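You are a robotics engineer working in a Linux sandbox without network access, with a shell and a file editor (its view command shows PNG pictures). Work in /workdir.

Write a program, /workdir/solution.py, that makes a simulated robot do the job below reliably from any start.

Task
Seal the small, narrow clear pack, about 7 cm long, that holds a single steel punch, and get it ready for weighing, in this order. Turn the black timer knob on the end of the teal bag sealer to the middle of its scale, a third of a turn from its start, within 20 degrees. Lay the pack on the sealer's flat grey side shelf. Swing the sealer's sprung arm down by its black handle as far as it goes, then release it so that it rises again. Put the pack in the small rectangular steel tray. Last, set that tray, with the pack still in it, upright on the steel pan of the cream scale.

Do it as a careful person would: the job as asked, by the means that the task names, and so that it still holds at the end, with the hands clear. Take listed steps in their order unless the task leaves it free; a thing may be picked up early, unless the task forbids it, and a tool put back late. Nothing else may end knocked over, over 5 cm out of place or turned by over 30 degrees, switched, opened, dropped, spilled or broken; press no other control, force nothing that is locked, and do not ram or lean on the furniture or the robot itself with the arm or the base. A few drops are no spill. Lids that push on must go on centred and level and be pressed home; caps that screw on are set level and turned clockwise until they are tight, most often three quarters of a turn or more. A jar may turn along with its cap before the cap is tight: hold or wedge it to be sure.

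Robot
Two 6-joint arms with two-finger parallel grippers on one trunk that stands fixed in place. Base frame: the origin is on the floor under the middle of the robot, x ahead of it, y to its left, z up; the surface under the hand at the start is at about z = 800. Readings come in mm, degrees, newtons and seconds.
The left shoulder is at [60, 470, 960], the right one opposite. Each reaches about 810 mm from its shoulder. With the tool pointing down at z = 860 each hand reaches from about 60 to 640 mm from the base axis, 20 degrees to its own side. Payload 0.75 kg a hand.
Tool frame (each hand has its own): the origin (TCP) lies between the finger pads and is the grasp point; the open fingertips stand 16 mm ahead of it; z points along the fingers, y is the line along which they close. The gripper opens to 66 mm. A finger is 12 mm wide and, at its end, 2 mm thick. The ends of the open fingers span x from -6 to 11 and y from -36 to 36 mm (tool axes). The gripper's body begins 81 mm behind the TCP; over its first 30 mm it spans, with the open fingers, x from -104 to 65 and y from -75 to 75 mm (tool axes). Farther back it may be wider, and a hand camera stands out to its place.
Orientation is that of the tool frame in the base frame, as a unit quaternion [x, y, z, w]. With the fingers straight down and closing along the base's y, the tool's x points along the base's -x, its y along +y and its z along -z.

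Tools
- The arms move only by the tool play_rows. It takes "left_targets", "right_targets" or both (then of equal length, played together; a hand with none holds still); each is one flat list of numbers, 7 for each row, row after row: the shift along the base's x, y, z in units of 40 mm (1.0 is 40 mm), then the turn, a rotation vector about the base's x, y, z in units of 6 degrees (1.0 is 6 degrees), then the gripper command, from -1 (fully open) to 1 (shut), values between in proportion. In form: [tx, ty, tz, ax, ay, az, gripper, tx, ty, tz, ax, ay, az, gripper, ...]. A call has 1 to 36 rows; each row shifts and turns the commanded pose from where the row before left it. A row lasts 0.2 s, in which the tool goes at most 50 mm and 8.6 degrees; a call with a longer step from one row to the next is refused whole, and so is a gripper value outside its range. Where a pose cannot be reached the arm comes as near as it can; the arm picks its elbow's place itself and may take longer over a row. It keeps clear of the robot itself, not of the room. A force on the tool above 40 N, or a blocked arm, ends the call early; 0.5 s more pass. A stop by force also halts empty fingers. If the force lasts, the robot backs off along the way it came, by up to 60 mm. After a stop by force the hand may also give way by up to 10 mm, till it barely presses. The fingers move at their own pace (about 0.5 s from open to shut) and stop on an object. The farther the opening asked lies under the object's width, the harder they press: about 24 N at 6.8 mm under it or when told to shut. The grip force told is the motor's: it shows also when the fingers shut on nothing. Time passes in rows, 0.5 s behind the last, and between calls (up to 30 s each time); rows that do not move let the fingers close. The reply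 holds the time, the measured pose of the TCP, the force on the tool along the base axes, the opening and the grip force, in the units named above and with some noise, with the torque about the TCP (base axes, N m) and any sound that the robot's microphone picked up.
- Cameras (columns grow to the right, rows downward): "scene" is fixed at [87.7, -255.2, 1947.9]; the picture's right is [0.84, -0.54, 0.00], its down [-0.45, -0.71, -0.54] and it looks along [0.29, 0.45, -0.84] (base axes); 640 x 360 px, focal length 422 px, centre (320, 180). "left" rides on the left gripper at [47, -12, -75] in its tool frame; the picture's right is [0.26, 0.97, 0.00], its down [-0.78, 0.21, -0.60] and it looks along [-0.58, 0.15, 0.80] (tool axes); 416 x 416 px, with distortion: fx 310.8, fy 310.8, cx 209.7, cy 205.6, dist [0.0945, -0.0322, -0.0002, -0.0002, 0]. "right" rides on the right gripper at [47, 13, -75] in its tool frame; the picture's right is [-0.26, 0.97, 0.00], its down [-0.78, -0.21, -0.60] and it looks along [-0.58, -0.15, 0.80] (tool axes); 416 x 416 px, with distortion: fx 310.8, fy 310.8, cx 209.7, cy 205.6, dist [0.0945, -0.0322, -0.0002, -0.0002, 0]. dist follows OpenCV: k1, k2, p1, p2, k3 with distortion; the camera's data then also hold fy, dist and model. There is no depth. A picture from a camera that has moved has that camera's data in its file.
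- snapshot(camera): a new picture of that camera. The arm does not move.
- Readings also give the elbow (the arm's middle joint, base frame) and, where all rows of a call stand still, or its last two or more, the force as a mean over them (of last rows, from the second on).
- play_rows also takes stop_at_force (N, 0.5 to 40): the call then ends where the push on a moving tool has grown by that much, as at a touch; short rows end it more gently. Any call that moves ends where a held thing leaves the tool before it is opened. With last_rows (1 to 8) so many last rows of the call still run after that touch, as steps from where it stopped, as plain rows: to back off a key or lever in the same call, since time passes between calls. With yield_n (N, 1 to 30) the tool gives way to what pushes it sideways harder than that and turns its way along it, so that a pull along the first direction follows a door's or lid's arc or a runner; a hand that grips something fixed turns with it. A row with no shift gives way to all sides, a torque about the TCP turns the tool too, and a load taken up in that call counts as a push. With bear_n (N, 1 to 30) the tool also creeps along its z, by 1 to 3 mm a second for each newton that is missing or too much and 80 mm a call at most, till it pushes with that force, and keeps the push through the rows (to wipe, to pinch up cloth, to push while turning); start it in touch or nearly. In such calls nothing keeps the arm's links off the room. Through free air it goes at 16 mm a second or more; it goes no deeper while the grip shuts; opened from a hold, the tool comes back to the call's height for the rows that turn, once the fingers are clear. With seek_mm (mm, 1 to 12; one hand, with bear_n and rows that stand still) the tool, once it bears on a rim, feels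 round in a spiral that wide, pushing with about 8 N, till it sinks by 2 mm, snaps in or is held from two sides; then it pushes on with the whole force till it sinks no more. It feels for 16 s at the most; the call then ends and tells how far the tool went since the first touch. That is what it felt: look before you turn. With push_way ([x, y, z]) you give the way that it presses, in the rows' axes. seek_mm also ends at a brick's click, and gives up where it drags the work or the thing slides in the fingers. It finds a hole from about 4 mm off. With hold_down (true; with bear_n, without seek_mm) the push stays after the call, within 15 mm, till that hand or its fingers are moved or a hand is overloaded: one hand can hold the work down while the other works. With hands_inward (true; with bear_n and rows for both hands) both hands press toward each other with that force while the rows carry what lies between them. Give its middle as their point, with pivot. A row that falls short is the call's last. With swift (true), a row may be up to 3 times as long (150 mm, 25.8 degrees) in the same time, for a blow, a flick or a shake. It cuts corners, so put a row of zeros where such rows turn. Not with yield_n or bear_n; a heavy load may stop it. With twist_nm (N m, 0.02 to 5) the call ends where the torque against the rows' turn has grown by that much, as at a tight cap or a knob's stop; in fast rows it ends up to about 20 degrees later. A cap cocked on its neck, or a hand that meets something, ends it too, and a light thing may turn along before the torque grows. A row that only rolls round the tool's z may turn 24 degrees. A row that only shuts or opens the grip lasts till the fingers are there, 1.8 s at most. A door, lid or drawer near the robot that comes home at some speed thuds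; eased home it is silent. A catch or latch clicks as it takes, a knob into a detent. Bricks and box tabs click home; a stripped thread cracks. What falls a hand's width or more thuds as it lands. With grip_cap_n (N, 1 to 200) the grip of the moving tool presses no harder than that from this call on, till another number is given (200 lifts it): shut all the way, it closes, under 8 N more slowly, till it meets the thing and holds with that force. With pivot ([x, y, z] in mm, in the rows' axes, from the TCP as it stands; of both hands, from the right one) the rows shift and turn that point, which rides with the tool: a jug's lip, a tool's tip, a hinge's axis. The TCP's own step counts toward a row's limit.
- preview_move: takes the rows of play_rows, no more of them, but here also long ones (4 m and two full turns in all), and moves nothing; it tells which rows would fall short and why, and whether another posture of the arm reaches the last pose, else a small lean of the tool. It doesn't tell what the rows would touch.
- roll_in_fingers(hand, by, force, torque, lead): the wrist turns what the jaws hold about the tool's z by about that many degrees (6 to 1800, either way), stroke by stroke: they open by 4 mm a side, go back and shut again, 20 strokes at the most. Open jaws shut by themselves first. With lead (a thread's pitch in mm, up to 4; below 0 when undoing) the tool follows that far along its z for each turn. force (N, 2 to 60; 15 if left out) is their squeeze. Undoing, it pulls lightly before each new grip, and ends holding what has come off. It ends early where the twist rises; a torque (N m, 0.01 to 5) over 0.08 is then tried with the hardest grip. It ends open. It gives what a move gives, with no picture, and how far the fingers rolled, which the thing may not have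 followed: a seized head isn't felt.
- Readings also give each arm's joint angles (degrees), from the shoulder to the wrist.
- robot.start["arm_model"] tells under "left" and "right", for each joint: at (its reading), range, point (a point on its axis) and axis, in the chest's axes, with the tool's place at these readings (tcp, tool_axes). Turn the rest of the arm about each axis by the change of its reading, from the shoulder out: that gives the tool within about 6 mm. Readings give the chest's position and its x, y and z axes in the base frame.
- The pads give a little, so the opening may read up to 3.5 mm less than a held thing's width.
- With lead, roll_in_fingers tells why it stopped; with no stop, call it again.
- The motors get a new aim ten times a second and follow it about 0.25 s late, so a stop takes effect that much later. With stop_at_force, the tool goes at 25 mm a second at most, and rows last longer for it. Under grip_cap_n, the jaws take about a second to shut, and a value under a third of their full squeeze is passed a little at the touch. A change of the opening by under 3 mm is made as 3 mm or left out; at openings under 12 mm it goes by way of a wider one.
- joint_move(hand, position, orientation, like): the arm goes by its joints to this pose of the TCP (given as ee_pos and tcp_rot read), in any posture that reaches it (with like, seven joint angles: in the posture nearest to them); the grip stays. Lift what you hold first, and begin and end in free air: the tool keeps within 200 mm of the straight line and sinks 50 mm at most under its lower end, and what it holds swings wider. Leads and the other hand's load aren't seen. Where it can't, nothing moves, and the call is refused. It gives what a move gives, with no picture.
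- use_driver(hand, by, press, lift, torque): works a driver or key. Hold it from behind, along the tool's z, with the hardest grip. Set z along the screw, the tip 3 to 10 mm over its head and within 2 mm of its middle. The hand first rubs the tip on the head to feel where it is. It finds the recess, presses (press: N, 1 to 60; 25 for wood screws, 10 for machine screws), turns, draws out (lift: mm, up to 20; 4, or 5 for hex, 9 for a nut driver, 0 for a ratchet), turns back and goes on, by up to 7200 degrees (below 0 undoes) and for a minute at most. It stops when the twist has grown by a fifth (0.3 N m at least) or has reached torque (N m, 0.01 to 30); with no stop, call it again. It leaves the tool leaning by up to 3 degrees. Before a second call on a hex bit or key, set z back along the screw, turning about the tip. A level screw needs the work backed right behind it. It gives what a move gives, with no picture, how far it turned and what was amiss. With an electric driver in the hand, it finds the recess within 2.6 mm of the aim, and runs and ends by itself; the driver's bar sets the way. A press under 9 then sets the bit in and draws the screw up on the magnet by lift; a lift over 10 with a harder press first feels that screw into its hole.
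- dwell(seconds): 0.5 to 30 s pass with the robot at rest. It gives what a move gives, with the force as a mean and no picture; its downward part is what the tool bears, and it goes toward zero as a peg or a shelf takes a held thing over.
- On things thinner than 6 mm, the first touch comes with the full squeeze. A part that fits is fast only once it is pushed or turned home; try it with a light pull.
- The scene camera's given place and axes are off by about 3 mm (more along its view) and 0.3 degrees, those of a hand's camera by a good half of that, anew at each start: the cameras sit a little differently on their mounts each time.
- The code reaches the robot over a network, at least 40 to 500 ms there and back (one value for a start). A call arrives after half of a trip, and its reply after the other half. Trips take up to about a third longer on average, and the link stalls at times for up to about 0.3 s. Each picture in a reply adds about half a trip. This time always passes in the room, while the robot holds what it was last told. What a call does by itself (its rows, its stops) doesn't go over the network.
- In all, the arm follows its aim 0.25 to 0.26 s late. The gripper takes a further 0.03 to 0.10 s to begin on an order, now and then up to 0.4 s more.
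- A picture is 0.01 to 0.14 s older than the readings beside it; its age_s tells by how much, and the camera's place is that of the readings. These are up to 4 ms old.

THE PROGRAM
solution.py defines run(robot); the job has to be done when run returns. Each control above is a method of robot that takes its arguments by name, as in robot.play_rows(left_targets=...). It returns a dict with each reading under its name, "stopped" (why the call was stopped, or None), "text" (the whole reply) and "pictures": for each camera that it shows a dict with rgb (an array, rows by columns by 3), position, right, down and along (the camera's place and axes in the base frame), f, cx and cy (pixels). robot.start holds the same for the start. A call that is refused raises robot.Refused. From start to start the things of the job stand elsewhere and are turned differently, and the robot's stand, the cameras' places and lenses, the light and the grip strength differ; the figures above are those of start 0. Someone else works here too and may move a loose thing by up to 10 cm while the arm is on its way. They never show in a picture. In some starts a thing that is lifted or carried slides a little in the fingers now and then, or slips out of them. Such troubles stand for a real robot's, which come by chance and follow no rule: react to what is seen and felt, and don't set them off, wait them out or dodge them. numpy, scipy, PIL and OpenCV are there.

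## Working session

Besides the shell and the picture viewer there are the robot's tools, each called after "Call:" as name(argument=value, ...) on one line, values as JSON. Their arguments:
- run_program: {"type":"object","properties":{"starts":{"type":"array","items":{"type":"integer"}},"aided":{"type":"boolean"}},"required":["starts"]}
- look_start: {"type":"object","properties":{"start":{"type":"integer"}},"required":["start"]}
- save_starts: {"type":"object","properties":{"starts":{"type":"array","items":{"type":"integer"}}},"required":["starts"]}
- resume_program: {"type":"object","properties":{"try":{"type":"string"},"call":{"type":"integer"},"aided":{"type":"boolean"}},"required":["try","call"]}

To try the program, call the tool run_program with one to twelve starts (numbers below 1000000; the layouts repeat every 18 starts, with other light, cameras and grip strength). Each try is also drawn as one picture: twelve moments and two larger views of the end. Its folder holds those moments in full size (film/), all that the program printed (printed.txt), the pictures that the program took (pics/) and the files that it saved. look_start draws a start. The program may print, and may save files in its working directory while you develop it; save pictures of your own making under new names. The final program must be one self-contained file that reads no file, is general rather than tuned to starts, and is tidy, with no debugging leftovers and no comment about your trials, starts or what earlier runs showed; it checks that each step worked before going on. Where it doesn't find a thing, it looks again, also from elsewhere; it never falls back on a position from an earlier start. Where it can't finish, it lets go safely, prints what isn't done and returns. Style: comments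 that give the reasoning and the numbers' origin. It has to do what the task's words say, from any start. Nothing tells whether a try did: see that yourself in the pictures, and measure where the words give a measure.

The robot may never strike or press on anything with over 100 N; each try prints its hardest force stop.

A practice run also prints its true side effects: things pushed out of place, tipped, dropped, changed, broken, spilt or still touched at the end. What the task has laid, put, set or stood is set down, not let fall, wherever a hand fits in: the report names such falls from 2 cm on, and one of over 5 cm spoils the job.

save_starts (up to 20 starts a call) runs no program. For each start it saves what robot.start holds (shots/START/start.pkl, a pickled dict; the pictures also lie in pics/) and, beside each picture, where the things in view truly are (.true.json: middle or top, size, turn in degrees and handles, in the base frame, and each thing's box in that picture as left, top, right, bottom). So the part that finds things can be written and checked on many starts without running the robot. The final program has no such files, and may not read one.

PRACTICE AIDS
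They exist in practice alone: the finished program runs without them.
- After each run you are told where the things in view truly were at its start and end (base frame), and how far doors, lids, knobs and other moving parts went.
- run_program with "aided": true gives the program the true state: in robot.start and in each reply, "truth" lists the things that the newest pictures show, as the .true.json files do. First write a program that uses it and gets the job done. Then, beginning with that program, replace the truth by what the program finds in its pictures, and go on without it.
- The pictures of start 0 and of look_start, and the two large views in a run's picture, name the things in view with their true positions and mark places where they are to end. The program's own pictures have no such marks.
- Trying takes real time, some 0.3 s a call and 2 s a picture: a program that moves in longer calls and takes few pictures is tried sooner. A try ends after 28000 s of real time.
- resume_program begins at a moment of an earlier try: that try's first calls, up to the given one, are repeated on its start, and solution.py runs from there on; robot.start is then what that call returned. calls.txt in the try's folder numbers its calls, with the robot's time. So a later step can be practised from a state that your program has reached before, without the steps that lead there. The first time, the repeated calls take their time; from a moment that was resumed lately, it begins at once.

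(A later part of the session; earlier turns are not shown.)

View /workdir/runs/014_start10085/film.png

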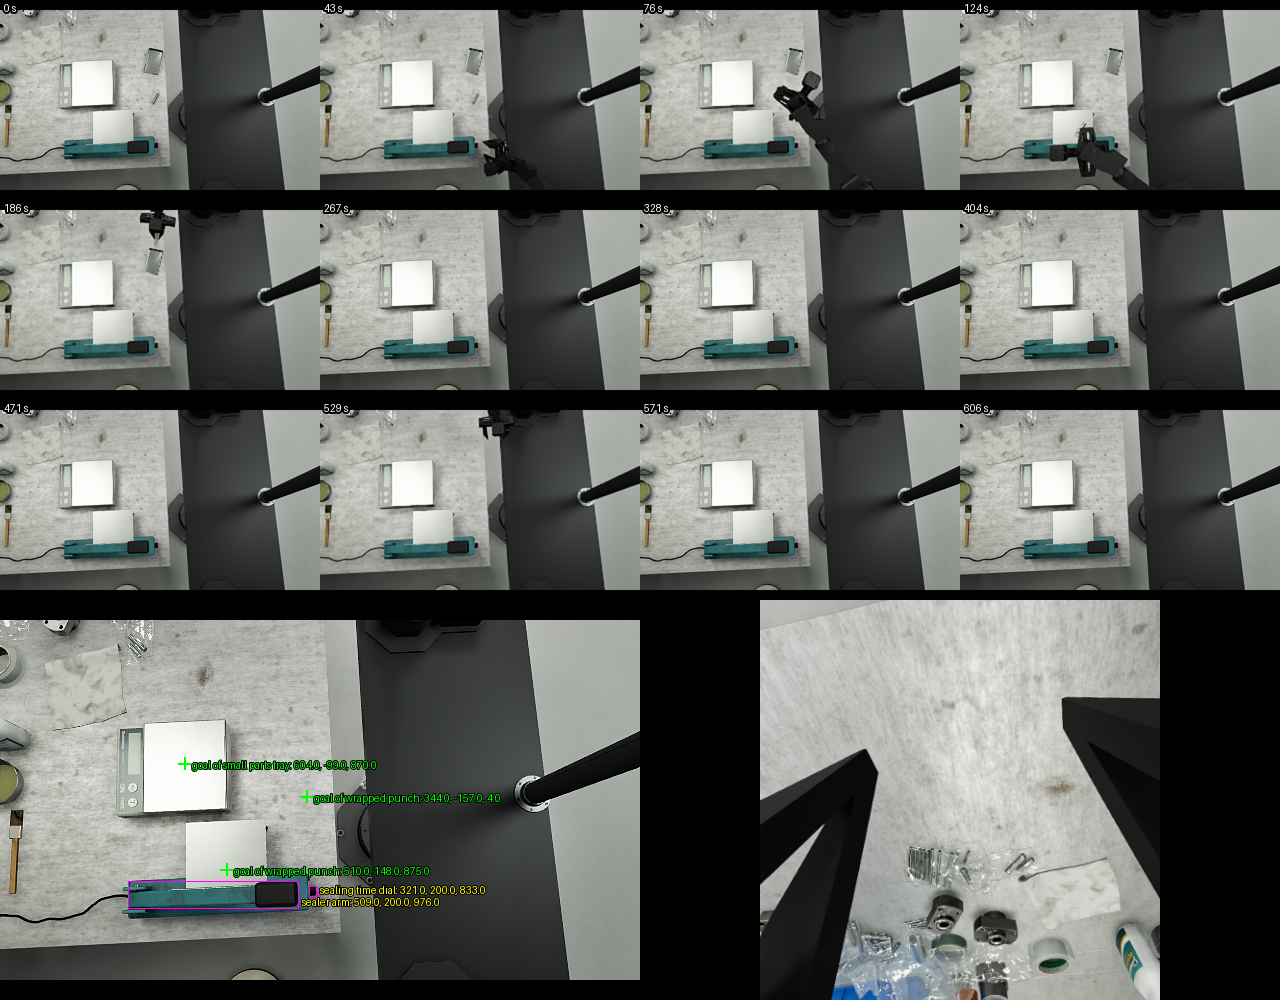

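```bash
cd /workdir && wc -l src/*.py dev/spy.py && cat src/a_head.py src/b_arm_model.py
```

```text
  194 src/a_head.py
  149 src/b_arm_model.py
  226 src/c_view.py
  255 src/d_finders.py
  244 src/e_planning.py
  178 src/f_arm.py
  471 src/g_job.py
   65 dev/spy.py
 1782 total
"""Seal a pack that holds a steel punch and get it ready for weighing.

The steps: set the sealer's timer, lay the pack on the sealer's shelf, swing the
sealer's arm down and let it rise, put the pack in the tray, set the tray on the scale.

The scene camera gives a rough map (good to about a centimetre). A hand reads its own
tilt up to 6 degrees wrong, so each thing is found again with that hand's camera from
close by, where the tilt matters little, and heights are found by touch. Most of the work
lies near the end of both arms' reach, so hand and lean are chosen by a search over
grips, with a model of the arms and of the things on the bench.

Units are mm, degrees and newtons; places are in the base frame unless said otherwise.
"""
import copy
import itertools

import cv2
import numpy as np
from scipy import ndimage
from scipy.optimize import minimize
from scipy.sparse.csgraph import dijkstra
from scipy.spatial.transform import Rotation

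X, Y, Z = np.eye(3)
HANDS = ("left", "right")


class Trouble(Exception):
    """A step cannot be done as things stand."""


# ---------------------------------------------------------------------------- geometry

def turn(axis, degrees):
    """Rotation matrix (or a stack of them) about an axis."""
    return Rotation.from_rotvec(np.multiply.outer(np.radians(degrees), axis)).as_matrix()


def turn_vector(matrix):
    """Rotation vector of a matrix, in degrees."""
    return np.degrees(Rotation.from_matrix(matrix).as_rotvec())


def bearing(vector):
    return np.degrees(np.arctan2(vector[..., 1], vector[..., 0]))


def wrap(degrees, period=360.0):
    return (degrees + period / 2) % period - period / 2


def ring(radius, degrees):
    return radius * np.stack([np.cos(np.radians(degrees)), np.sin(np.radians(degrees))], axis=-1)


def grid(*axes):
    return np.array(list(itertools.product(*axes)), float)


class Frame:
    """A rigid pose, or a stack of them: an origin and a matrix whose columns are the axes."""

    def __init__(self, origin, axes=np.eye(3)):
        origin, axes = np.array(origin, float), np.array(axes, float)
        stack = np.broadcast_shapes(origin.shape[:-1], axes.shape[:-2])
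        self.origin, self.axes = np.broadcast_to(origin, stack + (3,)), np.broadcast_to(axes, stack + (3, 3))

    @classmethod
    def flat(cls, origin, yaw):
        return cls(origin, turn(Z, yaw))

    @classmethod
    def join(cls, frames):
        return cls(np.vstack([f.origin for f in frames]), np.vstack([f.axes.reshape(-1, 3, 3) for f in frames]))

    @property
    def yaw(self):
        return bearing(self.axes[..., 0])

    def __call__(self, points):
        """From this frame's coordinates to the outer ones."""
        return np.einsum("...ij,...j->...i", self.axes, np.asarray(points, float)) + self.origin

    def local(self, points):
        return (np.asarray(points, float) - self.origin) @ self.axes

    def inverse(self):
        return Frame(self.local(np.zeros(3)), self.axes.T)

    def __mul__(self, inner):
        return Frame(self(inner.origin), self.axes @ inner.axes)

    def __add__(self, shift):
        return Frame(self.origin + shift, self.axes)

    def __getitem__(self, index):
        return Frame(self.origin[index], self.axes[index])

    def __len__(self):
        return len(self.origin)

    def turned(self, matrix, centre):
        return Frame(centre + matrix @ (self.origin - centre), matrix @ self.axes)

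    def line_to(self, other, mm, degrees):
        """The poses of a straight move to another pose, in steps of at most that size."""
        shift, spin = other.origin - self.origin, turn_vector(other.axes @ self.axes.T)
        steps = int(max(np.linalg.norm(shift) / mm, np.linalg.norm(spin) / degrees)) + 1
        shares = np.arange(1, steps + 1) / steps
        return Frame(self.origin + np.outer(shares, shift), turn(spin, shares) @ self.axes)

    def through(self, corners, mm, degrees):
        return Frame.join([a.line_to(b, mm, degrees) for a, b in zip([self, *corners], corners)])

    def distance(self, other):
        return np.linalg.norm(other.origin - self.origin)

    def angle(self, other):
        return np.linalg.norm(turn_vector(other.axes @ self.axes.T))


class Box:
    """A box given by two opposite corners in a frame."""

    def __init__(self, frame, low, high):
        self.frame, self.low, self.high = frame, np.array(low, float), np.array(high, float)

    def corners(self, margin=0.0):
        return self.frame(grid(*zip(self.low - margin, self.high + margin)))

    def distance(self, points):
        """Signed distance of points from the box's skin."""
        local = self.frame.local(points)
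        out = np.maximum(self.low - local, local - self.high)
        return np.linalg.norm(np.maximum(out, 0), axis=-1) + np.minimum(out.max(axis=-1), 0)


def tool_axes(yaw, pitch=0.0, roll=0.0):
    """Fingers down, then leant forward by pitch, sideways by roll, and turned to face yaw."""
    return turn(Z, yaw) @ turn(X, roll) @ turn(-Y, pitch) @ np.diag([-1.0, 1.0, -1.0])


# ------------------------------------------------------------------- the things' shapes
# Sizes were measured in rectified camera pictures. Each thing's frame stands on its support.

BENCH_Z = 800.0
WORK_MIDDLE, WORK_RADIUS = np.array([450.0, 0.0, BENCH_Z]), 400.0  # all of the bench that the hands reach between them

# The sealer's frame lies under the middle of its knob, with x along the body.
KNOB = np.array([0.0, 0.0, 33.0])
KNOB_RADIUS, KNOB_FACE_X, PANEL_X = 10.5, -7.0, 8.0
LABEL_HALF_WIDTH, LABEL_LOW, LABEL_HIGH = 35.5, 10.7, 67.2
HINGE = np.array([379.0, 0.0, 97.0])
HANDLE_TOP = np.array([68.0, 0.0, 248.0])  # the middle of the handle's upper face, arm raised
LEVER_SWING = 22.0
SHELF_Z = 75.0

# The scale's frame lies under the middle of its pan, with x towards its keys.
PAN_HALF = np.array([94.0, 105.0])
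PAN_Z = 70.0

# The tray's and the pack's frames lie under their middles, with x along their length.
TRAY_HALF = np.array([62.5, 37.5])
TRAY_RIM, TRAY_FLOOR, TRAY_CORNER = 20.0, 4.0, 9.0
PUNCH_LENGTH, PUNCH_RADIUS, PUNCH_HEIGHT = 58.0, 6.0, 7.0


def sealer_parts(sealer, swing=0.0):
    """The sealer as named boxes, from the lowest up, with its arm swung down by so much."""
    lever = sealer * Frame(HINGE, turn(Y, LEVER_SWING - swing))
    return {
        "knob": Box(sealer, [-8, -11, 22], [8, 11, 44]),
        "body": Box(sealer, [9, -40, 9], [408, 40, 72]),
        "near leg": Box(sealer, [103, -163, 0], [119, -147, 72]),
        "far leg": Box(sealer, [259, -163, 0], [275, -147, 72]),
        "shelf": Box(sealer, [99, -164, 72], [279, -18, SHELF_Z]),
        "jaw": Box(sealer, [59, -17, 71], [319, 17, 76]),
        "hinge": Box(sealer, [356, -30, 71], [398, 30, 110]),
        "lever": Box(lever, [-305, -16, -11], [16, 16, 10]),
        "handle": Box(lever, [-383, -22, 0], [-305, 22, 22]),
    }


def scale_box(scale):
    return Box(scale, [-96, -106, 0], [152, 106, PAN_Z])


def tray_box(tray):
    return Box(tray, [*-TRAY_HALF, 0], [*TRAY_HALF, TRAY_RIM])


def pack_box(pack):
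    # The film stands up to 39 mm high once the fingers have rolled the pack on its edge.
    return Box(pack, [-38, -20, 0], [38, 20, 39])


# ------------------------------------------------------------------- a model of the arms
# Lengths and limits are those of robot.start["arm_model"]. The left arm's upright joints read
# with the other sign; here all angles have the right arm's sense.

SHOULDERS = {"left": np.array([60.0, 470.0, 960.0]), "right": np.array([60.0, -470.0, 960.0])}
JOINT_SIGNS = {"left": np.array([-1, 1, 1, -1, 1, -1]), "right": np.ones(6)}
UPPER_ARM, FOREARM, HAND = np.array([60.0, 0.0, 300.0]), 300.0, 200.0
JOINT_LOW = np.array([-175, -104, 2, -175, -105, -175])
JOINT_HIGH = np.array([175, 70, 178, 175, 126, 175])
REACH = 598.0  # shoulder to wrist: 606 at full stretch, less what it takes to make up for sag
WIDE_OPEN = 66.0

# The hand as balls (x, y, z, radius) in the tool frame. A finger's y counts from its pad.
FINGER_BALLS = np.array([(s * x, y, z, r) for s in (-1, 1)
                         for x, y, z, r in ((4, 0, 13, 3), (8, 4, -4, 6), (12, 8, -25, 9))])
HAND_BALLS = np.array([(x, y, -60, 17) for x in (-15, 15) for y in (-42, -14, 14, 42)]  # the fingers' roots
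                      + [(0, y, -92, 24) for y in (-54, -18, 18, 54)]  # their rail
                      + [(53, y, -85, 14) for y in (-13, 13)]  # the hand's camera, either hand
                      + [(-80, 0, -124, 33), (-45, 0, -124, 25)]  # the box on the hand's back
                      + [(0, 0, z, 39) for z in (-130, -165, -200)], float)  # motor and wrist

FURNITURE = {"bench": Box(Frame([0, 0, 0]), [-999, -1999, 0], [1999, 1999, BENCH_Z]),
             "deck": Box(Frame([0, 0, 0]), [-300, -600, 790], [180, 600, 833]),
             "pole": Box(Frame([0, 0, 0]), [-100, -40, 0], [-20, 40, 2000])}


def forward(hand, joints):
    """The elbow's place and the tool's pose for these joint angles."""
    q = np.transpose(joints)
    upper = turn(Z, q[0]) @ turn(Y, q[1])
    fore = upper @ turn(Y, q[2])
    elbow = SHOULDERS[hand] + upper @ UPPER_ARM
    axes = fore @ turn(Z, q[3]) @ turn(Y, q[4]) @ turn(Z, q[5])
    return elbow, Frame(elbow + FOREARM * fore[..., 2] + HAND * axes[..., 2], axes)


def unease(room, plenty):
    """A cost that is 0 with plenty of room, rises to 1 as the room runs out, and is then infinite."""
    return np.where(room > 0, np.clip(1 - room / plenty, 0, 1) ** 2, np.inf)


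def postures(hand, tools):
    """Joint angles for a stack of tool poses and how awkward they are; index 0 or 1 is the wrist's side."""
    wrist = tools([0, 0, -HAND]) - SHOULDERS[hand]
    span, upper = np.linalg.norm(wrist, axis=1), np.linalg.norm(UPPER_ARM)
    bend = np.arccos(np.clip((span ** 2 - upper ** 2 - FOREARM ** 2) / (2 * upper * FOREARM), -1, 1))
    lean = np.arccos(wrist[:, 2] / span) - np.arctan2(FOREARM * np.sin(bend), upper + FOREARM * np.cos(bend))
    crook = np.arctan2(UPPER_ARM[0], UPPER_ARM[2])
    arm = [bearing(wrist), np.degrees(lean - crook), np.degrees(bend + crook)]
    rest = (turn(Z, arm[0]) @ turn(Y, arm[1] + arm[2])).swapaxes(1, 2) @ tools.axes
    joints = np.array([np.stack(arm + [bearing(side * rest[:, :, 2]),
                                       side * np.degrees(np.arccos(rest[:, 2, 2].clip(-1, 1))),
                                       bearing(side * rest[:, 2] * [-1, 1, 0])], axis=1) for side in (1, -1)])
    spare = np.minimum(joints - JOINT_LOW, JOINT_HIGH - joints).min(axis=2)
    # A straight wrist is singular: there a small move of the tool spins the forearm.
    return joints, 2 * unease(REACH - span, 30) + unease(spare - 4, 20) + unease(np.abs(joints[..., 4]) - 10, 20)


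def leading(hand, joints, lead):
    """The commands that take an arm through postures, when the command now leads the first of them by lead.

    A joint stays put while its command is within a band of friction, which gravity shifts and widens.
    So a joint that turns back needs its command moved across the band first: 2.7 degrees or 25 mm at
    the outstretched shoulder. The bands are taken a little narrower than measured, so as not to overshoot.
    """
    elbow, tools = forward(hand, joints)
    masses = (elbow + tools([0, 0, -HAND]) + tools([0, 0, -120])) / 3 - SHOULDERS[hand]
    arm = (masses[:, :2] * ring(1.0, joints[:, 0])).sum(axis=1)[:, None]  # of gravity about the shoulder
    middle = np.array([0, 0, -0.35, 0, 0, 0]) - arm * [0, 0.00375, 0, 0, 0, 0]
    half = np.array([0.15, 0.45, 0.4, 0.25, 0.25, 0.25]) + arm * [0, 0.0016, 0, 0, 0, 0]
    # A lead beyond the band is a load or a push. It is kept for a small correction, not for a new move.
    most = 5 if np.abs(joints[-1] - joints[0]).max() < 3 else 1
    places = [np.clip((lead - middle[0]) / half[0], -most, most)]
    for step in np.diff(joints, axis=0):
        places.append(np.clip(places[-1] + 12 * step, np.minimum(places[-1], -1), np.maximum(places[-1], 1)))
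    return (joints + middle + half * places)[1:]


def arm_balls(hand, joints, opening, load=()):
    """Centres (ball, posture, 3) and radii of balls that fill an arm, and how many of the first are fingers or load."""
    elbow, tools = forward(hand, joints)
    finger = FINGER_BALLS + [0, opening / 2, 0, 0]
    tips = np.vstack([finger, finger * [1, -1, 1, 1], np.reshape(load, (-1, 4))])
    balls = np.vstack([tips, HAND_BALLS])
    # A hand that is 3.5 degrees off its reading is 6 percent of the way from its tips off its place.
    radii = balls[:, 3] + 0.06 * np.linalg.norm(balls[:, :3], axis=1)
    wrist, shares = tools([0, 0, -HAND]), np.linspace(1 / 6, 1, 6)[:, None, None]
    centres = np.vstack([tools(balls[:, None, :3]), wrist + shares * (elbow - wrist),
                         elbow + shares[:4] * (SHOULDERS[hand] - elbow)])
    return centres, np.r_[radii, np.full(10, 45.0)], len(tips)


def clearance(hand, joints, opening, boxes, touching=(), load=()):
    """The least gap between arm and boxes for each of a stack of postures.

    The fingers, and the balls of a load (tool frame), may touch the boxes named in touching.
    """
    centres, radii, tips = arm_balls(hand, joints, opening, load)
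    return np.min([(box.distance(centres) - radii[:, None])[tips * (name in touching):].min(axis=0)
                   for name, box in boxes.items()], axis=0)


def follow(hand, joints, path):
    """The postures along a finely stepped path of the tool, or None where the arm cannot follow it."""
    both, awkward = postures(hand, path)
    side = int(joints[4] < 0)
    if not np.isfinite(awkward[side]).all() or np.abs(np.diff(np.vstack([joints, both[side]]), axis=0)).max() > 40:
        return None
    return both[side]


def unlike(joints, like):
    """By how much postures differ, in the joints whose errors move the fingertips."""
    return np.abs(joints - like)[..., :5].max(axis=-1)


def between(start, end, degrees):
    return np.linspace(start, end, int(np.abs(end - start).max() / degrees) + 2)


def route(hand, start, end, opening, boxes):
    """Postures that lead from one to another through free air, joined by straight moves of the joints."""
    ends = np.array([start, end])
    need = min(25.0, clearance(hand, ends, opening, boxes).min() - 2)

    def free(a, b):
        return clearance(hand, between(a, b, 3), opening, boxes).min() > need

    if free(start, end):
        return [end]
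    # Try by way of postures with the arm lifted or drawn in, and with the wrist as at either end.
    nodes = [start, end] + [np.r_[a[:3] + (0, -lift, bend), b[3:]].clip(JOINT_LOW + 5, JOINT_HIGH - 5)
                            for a in ends for b in ends
                            for lift, bend in ((10, 0), (25, 0), (45, 25), (15, -35), (30, -60))]
    length = np.array([[np.linalg.norm((a - b) * [3, 3, 2, 1, 1, 0.5]) + 20 for a in nodes] for b in nodes])
    while True:  # take the shortest way and strike out its blocked legs until it has none
        total, before = dijkstra(length, indices=0, return_predecessors=True)
        if np.isinf(total[1]):
            raise Trouble(f"the {hand} arm has no free way")
        way = [1]
        while way[0]:
            way.insert(0, before[way[0]])
        blocked = [leg for leg in zip(way, way[1:]) if not free(nodes[leg[0]], nodes[leg[1]])]
        if not blocked:
            return [nodes[i] for i in way[1:]]
        for a, b in blocked:
            length[a, b] = length[b, a] = np.inf
```

```bash
cd /workdir && cat src/e_planning.py src/f_arm.py
```

```text
# ---------------------------------------------------------------------------- planning

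HOVER = 40.0  # height above a grip from which the hand goes straight down, and to which it lifts


class Choices:
    """A stack of poses, each with a cost. A cost of 1 is about that of a pose at some limit."""

    def __init__(self, poses, costs):
        self.poses, self.costs = poses, np.asarray(costs, float)


def flat_choices(frame, spots, yaws):
    """Every pairing of a spot (x, y, z, cost) with a yaw (degrees, cost), both given in a frame."""
    table = np.array([(*spot, *yaw) for spot in spots for yaw in yaws], float)
    return Choices(frame * Frame.flat(table[:, :3], table[:, 4]), table[:, 3] + table[:, 5])


def leaning_grips(places, floor):
    """Grips at places (x, y, yaw, cost) of a thing, with the fingertips down on its floor.

    The hand leans along the thing only, so that its jaws stay upright. Leaning gives it reach, but
    from 45 degrees on its camera comes down to the surface.
    """
    x, y, yaw, cost, pitch = np.array([(*place, pitch) for place in places for pitch in range(0, 51, 5)], float).T
    axes = tool_axes(yaw, pitch)
    origins = np.c_[x, y, 0 * x] - 8 * axes[:, :, 2]  # the part of the pads that grips lies 8 mm ahead of the TCP
    origins[:, 2] = floor - axes[:, 2] @ (6, 0, 16)
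    return Choices(Frame(origins, axes), cost)


class Cargo:
    """A thing to be carried.

    It is gripped at places (see leaning_grips), with the fingertips so high as floor. Slack lists by how much
    (skew, tilt, roll) the hand may take it off its proper grip. The fingers come at it by opening, hold it
    with force and then stand within held; they let go to release. It fills balls (x, y, z, radius).
    """

    def __init__(self, name, places, floor, slack, opening, force, held, release, balls):
        self.name, self.floor, self.grips = name, floor, leaning_grips(places, floor)
        skew, tilt, roll = np.array(slack, float).T
        self.slack = Choices(Frame([0, 0, 0], turn(Z, skew) @ turn(X, roll) @ turn(Y, tilt)),
                             np.abs(skew) / 20 + np.abs(tilt) / 25 + np.abs(roll) / 10)
        self.opening, self.force, self.held, self.release = opening, force, held, release
        self.balls = np.array(balls, float)

    def load(self, grip):
        return np.c_[grip.local(self.balls[:, :3]), self.balls[:, 3]]


# The pack is soft and keeps a dent from about 7 N on; at 5 N the fingers stand 11 to 15 mm apart on it.
# It turns into line as they shut, and in so light a grip it tips level as it is set down.
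PACK = Cargo("pack", [(0, 0, 0, 0), (0, 0, 180, 0)], floor=0.0,
             slack=grid((-15, 0, 15), (-15, 0, 15), (-20, -10, 0, 10, 20)),
             opening=64, force=5, held=(4, 32), release=30, balls=[(x, 0, 15, 15) for x in (-24, 0, 24)])
# The tray is wider than the jaws, so they pinch a wall; held by a long wall it droops least.
TRAY = Cargo("tray", [(0, side * (TRAY_HALF[1] - 1), yaw, 0) for side in (-1, 1) for yaw in (0, 180)]
             + [(side * (TRAY_HALF[0] - 1), 0, yaw, 1.5) for side in (-1, 1) for yaw in (90, 270)],
             floor=TRAY_FLOOR, slack=[(0, 0, 0)], opening=24, force=200, held=(1, 8), release=20,
             balls=[(x * TRAY_HALF[0], y * TRAY_HALF[1], 3, 3) for x, y in grid((-1, 0, 1), (-1, 0, 1))])


def lean(tools):
    """By how much the fingers lean forward from straight down."""
    return np.degrees(np.arctan2(-tools.axes[..., 2, 0], -tools.axes[..., 2, 2]))


def rate_poses(hand, tools, opening, boxes, touching=()):
    """Postures for a stack of tool poses and their costs, by wrist side, with nearness to boxes counted in."""
    joints, costs = postures(hand, tools)
    able = np.isfinite(costs)
    if able.any():
        costs[able] += 2 * unease(clearance(hand, joints[able], opening, boxes, touching), 25)
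    return joints, costs


def rate_grips(hand, things, grips, opening, boxes, touching):
    """Postures and costs, by (wrist side, grip, thing's pose), for hovering over a thing and going down to it."""
    grip, thing = np.indices((len(grips), len(things.poses))).reshape(2, -1)
    tools = things.poses[thing] * grips[grip]
    joints, above = postures(hand, tools + HOVER * Z)
    costs = np.maximum(above, rate_poses(hand, tools, opening, boxes, touching)[1]) + things.costs[thing]
    costs += ((lean(tools) - 15) / 55) ** 2
    return joints.reshape(2, len(grips), -1, 6), costs.reshape(2, len(grips), -1)


def level_ways(start, end):
    """Corners of ways between two hovering poses that turn mainly about the upright, the plainest first."""
    spin = wrap(bearing(end.axes[:, 1]) - bearing(start.axes[:, 1]))
    for rise, back in ((0, 0), (0, 60), (45, 0), (80, 0), (0, 140), (80, 100)):
        for degrees in (spin, spin - 360 * np.sign(spin)):
            if abs(degrees) < 250:
                height = max(start.origin[2], end.origin[2]) + rise
                first, last = (Frame([*pose.origin[:2], height], pose.axes) for pose in (start, end))
                yield [first, Frame((first.origin + last.origin) / 2 - back * X, turn(Z, degrees / 2) @ start.axes), last, end]


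def plan_way(hand, joints, end, opening, boxes, load):
    """Corners of a level way from a posture to a pose of the tool that keeps arm and load clear, or None."""
    start = forward(hand, joints)[1]
    need = min(12.0, clearance(hand, joints[None], opening, boxes, load=load)[0] - 3)
    for corners in level_ways(start, end):
        along = follow(hand, joints, start.through(corners, 10, 3))
        if along is not None and clearance(hand, along, opening, boxes, load=load).min() > need:
            return corners
    return None


SUPPORTS = ("bench", "shelf", "scale", "tray", "pack")  # what the fingertips may come down on or beside


def supports(poses, boxes):
    """Names of the boxes that things so placed lie on or in."""
    return [name for name in SUPPORTS if name in boxes and (boxes[name].distance(poses.origin) < 6).any()]


def plan_placing(hand, joints, cargo, grip, goals, boxes):
    """For a hand that hovers with its cargo: the best of the goals, the posture above it and the way there; or None."""
    targets, costs = rate_grips(hand, goals, Frame.join([grip]), cargo.release, boxes, supports(goals.poses, boxes))
    side = int(joints[4] < 0)
    costs = costs[side, 0] + np.abs(targets[side, 0] - joints).max(axis=1) / 400
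    for index in np.argsort(costs)[:min(5, np.isfinite(costs).sum())]:
        goal = goals.poses[index]
        corners = plan_way(hand, joints, goal * grip + HOVER * Z, cargo.release, boxes, cargo.load(grip))
        if corners:
            return goal, targets[side, 0, index], corners
    return None


class Plan:
    """Which hand takes a cargo by which grip, so as to bring it to one of the goals.

    Tool is the hand's pose as it grips, and joints its posture as it hovers above.
    """

    def __init__(self, cargo, goals, cost, hand, joints, grip, tool):
        self.cargo, self.goals, self.cost = cargo, goals, cost
        self.hand, self.joints, self.grip, self.tool = hand, joints, grip, tool


def plan_taking(cargo, pose, goals, boxes, likes, grip_costs):
    """The best way to take a thing so that it can then be carried to one of the goals, or None.

    Likes names the hands that may do it, each with None or a posture to stay near.
    """
    starts = Choices(pose * cargo.slack.poses, cargo.slack.costs)
    grips, plans = cargo.grips.poses, []
    for hand, like in likes.items():
        joints, taking = rate_grips(hand, starts, grips, cargo.opening, boxes, supports(starts.poses, boxes))
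        placing = rate_grips(hand, goals, grips, cargo.release, boxes, supports(goals.poses, boxes))[1].min(axis=2)
        costs = taking + (placing + grip_costs)[..., None] + (0 if like is None else unlike(joints, like) / 60)
        plans += [Plan(cargo, goals, costs[side, g, s], hand, joints[side, g, s], grips[g], starts.poses[s] * grips[g])
                  for side, g, s in np.argwhere(np.isfinite(costs))]
    for plan in sorted(plans, key=lambda plan: plan.cost)[:25]:
        if plan_placing(plan.hand, plan.joints, cargo, plan.grip, goals, boxes):
            return plan
    return None


def with_onward_costs(cargo, stops, goals, boxes, most=np.inf):
    """The stops, each dearer by what it will cost to take the thing from there on to the goals."""
    onward = stops.costs + most
    for hand in HANDS:
        taking = rate_grips(hand, stops, cargo.grips.poses, cargo.opening, boxes,
                            supports(stops.poses, boxes))[1]
        placing = rate_grips(hand, goals, cargo.grips.poses, cargo.release, boxes, supports(goals.poses, boxes))[1]
        onward = np.minimum(onward, (taking + (placing.min(axis=2) + cargo.grips.costs)[..., None]).min(axis=(0, 1)))
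    return Choices(stops.poses, onward)


def bench_goals(sealer, cargo, boxes):
    """Free places on the bench between the robot and the scale, where a thing can change hands or grip."""
    goals = flat_choices(sealer, [(x, y, 0, 0) for x, y in grid((10, 60, 110), range(-480, -150, 60))],
                         [(yaw, 0) for yaw in range(0, 360, 30)])
    outline = goals.poses(cargo.balls[:, None, :3])
    gap = np.min([box.distance(outline) for name, box in boxes.items() if name != "bench"], axis=(0, 1))
    return Choices(goals.poses, unease(gap - cargo.balls[0, 3] - 10, 30))


def shelf_goals(sealer):
    """On the shelf's middle or a little toward the robot: 35 mm or more from its rim and clear of the jaws."""
    spots = [(x, y, SHELF_Z, (189 - x) / 150 + ((y + 80) / 40) ** 2) for x in (145, 165, 189) for y in (-110, -95, -80)]
    return flat_choices(sealer, spots, [(yaw, 0) for yaw in range(0, 360, 15)])


def tray_goals(tray):
    """Lengthwise in the tray, whose floor leaves the pack 21 mm at each end and 16 at each side."""
    yaws = [(end + skew, (skew / 16) ** 2) for end in (0, 180) for skew in (-16, -8, 0, 8, 16)]
    return flat_choices(tray, [(x, 0, TRAY_FLOOR, abs(x) / 25) for x in (-8, 0, 8)], yaws)


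def pan_goals(scale):
    """Near the pan's middle: within 21 mm of it the tray stays on the pan however it is turned."""
    spots = [(0, 0, PAN_Z, 0)] + [(*spot, PAN_Z, 0.4) for spot in ring(15.0, np.arange(0, 360, 45))]
    return flat_choices(scale, spots, [(yaw, 0) for yaw in range(0, 360, 15)])


def knob_tool(sealer, pitch, twist, back):
    """The tool with its pads on the knob, turned with it by twist, then drawn back along the fingers."""
    # The knob is too low for a level hand. With the pads' middle 6 mm in front of the knob's, the leaning
    # fingers cover most of it and stay 4 mm off the panel.
    return sealer * Frame(KNOB - 6 * X, turn(X, twist) @ tool_axes(0, pitch)) * Frame(-(8 + back) * Z)


def plan_knob(sealer, boxes):
    """Hand, wrist side, pitch and middle twist with which strokes of 60 degrees come easiest."""
    options = []
    for hand, pitch, middle in itertools.product(HANDS, (40, 45, 50, 55), (-15, -8, 0, 8, 15)):
        tools = Frame.join([knob_tool(sealer, pitch, middle + twist, back) for back, twist in
                            [(back, twist) for back in (0, 30) for twist in range(-30, 31, 10)] + [(70, 0)]])
        joints, costs = rate_poses(hand, tools, 44, boxes, ("knob", "body", "bench"))
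        spread = np.ptp(joints, axis=1).max(axis=1)  # large where the wrist would have to go round its stop
        costs = costs.max(axis=1) + (spread / 150) ** 4 + abs(middle) / 30 + abs(pitch - 50) / 20
        options += [(costs[side], hand, side, pitch, middle) for side in (0, 1)]
    cost, *choice = min(options)
    if cost > 20:
        raise Trouble("no hand reaches the knob")
    return choice


def handle_tool(sealer, axes, swing):
    """The tool with its shut fingertips on top of the handle, when that is swung down by so much."""
    return Frame(sealer(HINGE + turn(-Y, swing) @ (HANDLE_TOP - HINGE)) - 16 * axes[:, 2], axes)


def plan_lever(sealer, boxes):
    """Hand, posture above the handle and tool axes with which the sealer's arm is easiest to press."""
    yaw, pitch = grid(range(-90, 91, 15), (0, 10, 20, 30)).T
    axes, options = tool_axes(sealer.yaw + yaw, pitch), []
    for hand in HANDS:
        rated = [rate_poses(hand, Frame.join([handle_tool(sealer, a, swing) for a in axes]), 0,
                            {**boxes, **sealer_parts(sealer, max(swing, 0))}, ("handle", "lever", "jaw", "body"))
                 for swing in (-9, 0, 8, 16, LEVER_SWING)]
        joints, costs = (np.array(part) for part in zip(*rated))
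        costs = costs.max(axis=0) + np.ptp(joints, axis=0).max(axis=2) / 100 + (pitch / 40) ** 2 + np.abs(yaw) / 200
        side, best = np.unravel_index(costs.argmin(), costs.shape)
        options.append((costs[side, best], hand, joints[0, side, best], axes[best]))
    cost, *choice = min(options)
    if np.isinf(cost):
        raise Trouble("no hand reaches the handle")
    return choice


# ----------------------------------------------------------------------------- the arms

class Arm:
    """One arm. Its joints stick and sag, so it keeps track of the commanded pose beside the pose as read."""

    def __init__(self, robot, hand):
        self.robot, self.hand = robot, hand
        self.opening = WIDE_OPEN  # as commanded
        self.cargo = self.grip = None  # what it holds, and the tool's pose in that thing's frame
        self.read(robot.start)
        self.mount = self.pose.inverse() * View(robot.start["pictures"][hand]).eye

    def read(self, reply, command=None):
        self.pose = Frame(reply[f"{self.hand}_ee_pos"], Rotation.from_quat(reply[f"{self.hand}_tcp_rot"]).as_matrix())
        self.joints = np.delete(reply[f"{self.hand}_joint angles"], 2) * JOINT_SIGNS[self.hand]  # the third is a dummy
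        self.width = reply[f"{self.hand}_grip_width"]
        self.force = np.array(reply[f"{self.hand}_wrist_force"])
        self.stopped = reply.get("stopped")
        self.command = self.pose if command is None or self.stopped else command  # a stop resets the command

    @property
    def side(self):
        return int(self.joints[4] < 0)

    @property
    def load(self):
        return self.cargo.load(self.grip) if self.cargo else ()

    def holds(self, cargo):
        return cargo.held[0] < self.width < cargo.held[1]

    def send(self, commands, **options):
        """Play a row for each of a stack of commanded poses."""
        poses = Frame.join([self.command, commands])
        turns = turn_vector(poses.axes[1:] @ poses.axes[:-1].swapaxes(1, 2))
        rows = np.c_[np.diff(poses.origin, axis=0) / 40, turns / 6, np.full(len(turns), 1 - 2 * self.opening / WIDE_OPEN)]
        for first in range(0, len(rows), 36):
            part = rows[first:first + 36]
            self.read(self.robot.play_rows(**{f"{self.hand}_targets": part.ravel().tolist()}, **options), poses[first + len(part)])
            if self.stopped:
                break
        let_go = "left the tool" in (self.stopped or "")
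        if self.cargo and (let_go or not self.holds(self.cargo)):
            name, self.cargo = self.cargo.name, None
            raise Trouble(f"the {name} slipped out of the fingers")
        if self.stopped and not let_go:
            raise Trouble(f"the {self.hand} arm was {self.stopped}")

    def play(self, *corners, mm=18, degrees=4.5):
        """Move in straight lines through poses. The steps leave a row room for crossing the bands of friction."""
        joints = postures(self.hand, Frame.join([self.command, self.pose, self.pose.through(corners, mm, degrees)]))[0][self.side]
        commands = forward(self.hand, leading(self.hand, joints[1:], wrap(joints[0] - joints[1])))[1]
        self.send(self.command.through([commands[i] for i in range(len(commands))], 48, 8.4))

    def reach(self, goal, within=5.0, mm=18):
        """Move straight to a pose and correct what is left over."""
        for _ in range(4):
            if self.pose.distance(goal) < within and self.pose.angle(goal) < 1 + within / 2:
                break
            self.play(goal, mm=mm)
        if self.pose.distance(goal) > 20:
            raise Trouble(f"the {self.hand} hand does not get where it should")

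    def follow(self, corners):
        for corner in corners:
            self.reach(corner, 8)

    def go(self, joints, boxes):
        """Take up a posture by a free way. Short legs keep the robot's own planner on that way."""
        corners = [self.joints, *route(self.hand, self.joints, joints, self.opening, boxes)]
        for start, end in zip(corners, corners[1:]):
            for posture in leading(self.hand, between(start, end, 75), 0):
                tool = forward(self.hand, posture)[1]
                self.read(self.robot.joint_move(
                    hand=self.hand, position=tool.origin.tolist(), orientation=Rotation.from_matrix(tool.axes).as_quat().tolist(),
                    like=np.insert(posture * JOINT_SIGNS[self.hand], 2, 0).tolist()), tool)
                if self.stopped:
                    raise Trouble(f"the {self.hand} arm was {self.stopped}")

    def gets_to(self, tool, joints, boxes):
        """Go to a pose with its posture; with cargo, only if there is a level way. Returns whether it did."""
        if not self.cargo:
            self.go(joints, boxes)
            return True
        corners = plan_way(self.hand, self.joints, tool, self.width, boxes, self.load)
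        self.follow(corners or [])
        return bool(corners)

    def open(self, opening):
        self.cargo = None
        if abs(opening - self.opening) > 1:
            self.opening = opening
            self.send(self.command, grip_cap_n=200)

    def shut(self, force):
        self.opening = 0.0
        for _ in range(4):  # a light grip shuts slowly
            before = self.width
            self.send(self.command, grip_cap_n=force)
            if before - self.width < 1:
                break

    def press_down(self, lowest, give):
        """Go on down by steps of 3 mm until the hand stays behind by give.

        Returns by how much it did, or None if it got down to the height lowest. The force reading is mostly
        friction, 4 to 7 N on the way down, but a hand that is under way follows each further step in full
        until it meets something. From then on each mm that it stays behind is about 1.7 N.
        """
        behind = []
        while self.pose.origin[2] > lowest:
            aim = self.pose.origin[2] - 3
            self.send(self.command + -3 * Z)
            behind.append(self.pose.origin[2] - aim)
            if sum(behind[-4:]) > give and behind[-1] > 1.5 and (self.force[2] > 7.5 or sum(behind) > 30):
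                return sum(behind[-4:])
        return None

    def lower(self, tool, level):
        """Come down from above a pose until the fingertips, or what they hold, rest on a level.

        Returns by how much they met something before that level, as read.
        """
        tips = tool(grid((-6, 6), (-self.width / 2, self.width / 2), (16,)))
        tool = tool + (level - tips[:, 2].min()) * Z
        for height in (24, 11):  # heights read up to 9 mm wrong
            self.play(tool + height * Z, mm=6)
        pressed = self.press_down(tool.origin[2] - 20, 3.5)
        if pressed is None:
            raise Trouble(f"the {self.hand} hand met nothing where it came down")
        early = self.pose.origin[2] - tool.origin[2]
        self.send(self.command + (pressed + 3) * Z)  # takes the push off without lifting the hand
        return early

    def masked(self, view, tool):
        """Mark where fingers and load hide the room from the hand's camera."""
        view.tool = tool
        for side in (-1, 1):
            view.hide(tool(finger_outline(side, self.width, 2.5)))
        if self.cargo:
            view.hide(tool(self.grip.local(grid((-38, 38), (-17, 17), (0, 30)))))
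        return view

    def view(self):
        view = View(self.robot.snapshot(camera=self.hand)["pictures"][self.hand])
        return self.masked(view, view.eye * self.mount.inverse())

    def vantages(self, points, axes, distance, boxes, like):
        """Poses, well apart and with one of these tool axes, from which the camera sees points; each with its posture.

        The best come first. They keep near the posture like, since the hand's error changes with its posture,
        and they look down steeply, for then a wrong height misleads least.
        """
        view = View(self.robot.start["pictures"][self.hand])
        self.masked(view, view.eye * self.mount.inverse())
        centre = points.mean(axis=0)
        spots = grid(range(-80, 41, 15), range(-80, 81, 20), distance * np.array([1, 1.25, 1.6, 2.1]))  # of centre, tool frame
        which, spot = np.indices((len(axes.costs), len(spots))).reshape(2, -1)
        tools = Frame(centre, axes.poses.axes[which]) * Frame(-spots[spot])
        seen = view.sees(view.tool((points - tools.origin[:, None]) @ tools.axes)).mean(axis=1)
        rays = tools(self.mount.origin) - centre
        sight = centre + np.linspace(0.25, 1, 6)[:, None, None] * rays
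        blocked = np.any([box.distance(sight) < 8 for name, box in boxes.items() if name not in ("bench", "pack", "tray")], axis=(0, 1))
        grazing = np.hypot(rays[:, 0], rays[:, 1]) / np.maximum(rays[:, 2], 1)
        joints, costs = postures(self.hand, tools)
        costs += axes.costs[which] + 8 * (1 - seen) + 4 * blocked + grazing + 1.5 * np.linalg.norm(spots[spot], axis=1) / distance
        costs += unlike(joints, like) / 50
        if self.cargo:
            costs[1 - self.side] = np.inf
        side, index = np.unravel_index(np.argsort(costs, axis=None)[:min(3000, np.isfinite(costs).sum())], costs.shape)
        tools, joints = tools[index], joints[side, index]
        costs = costs[side, index] + 2 * unease(clearance(self.hand, joints, self.width, boxes, load=self.load) - 14, 16)
        while np.isfinite(costs).any():
            best = costs.argmin()
            yield tools[best], joints[best]
            costs[np.linalg.norm(tools.origin - tools.origin[best], axis=1) < 50] = np.inf
```

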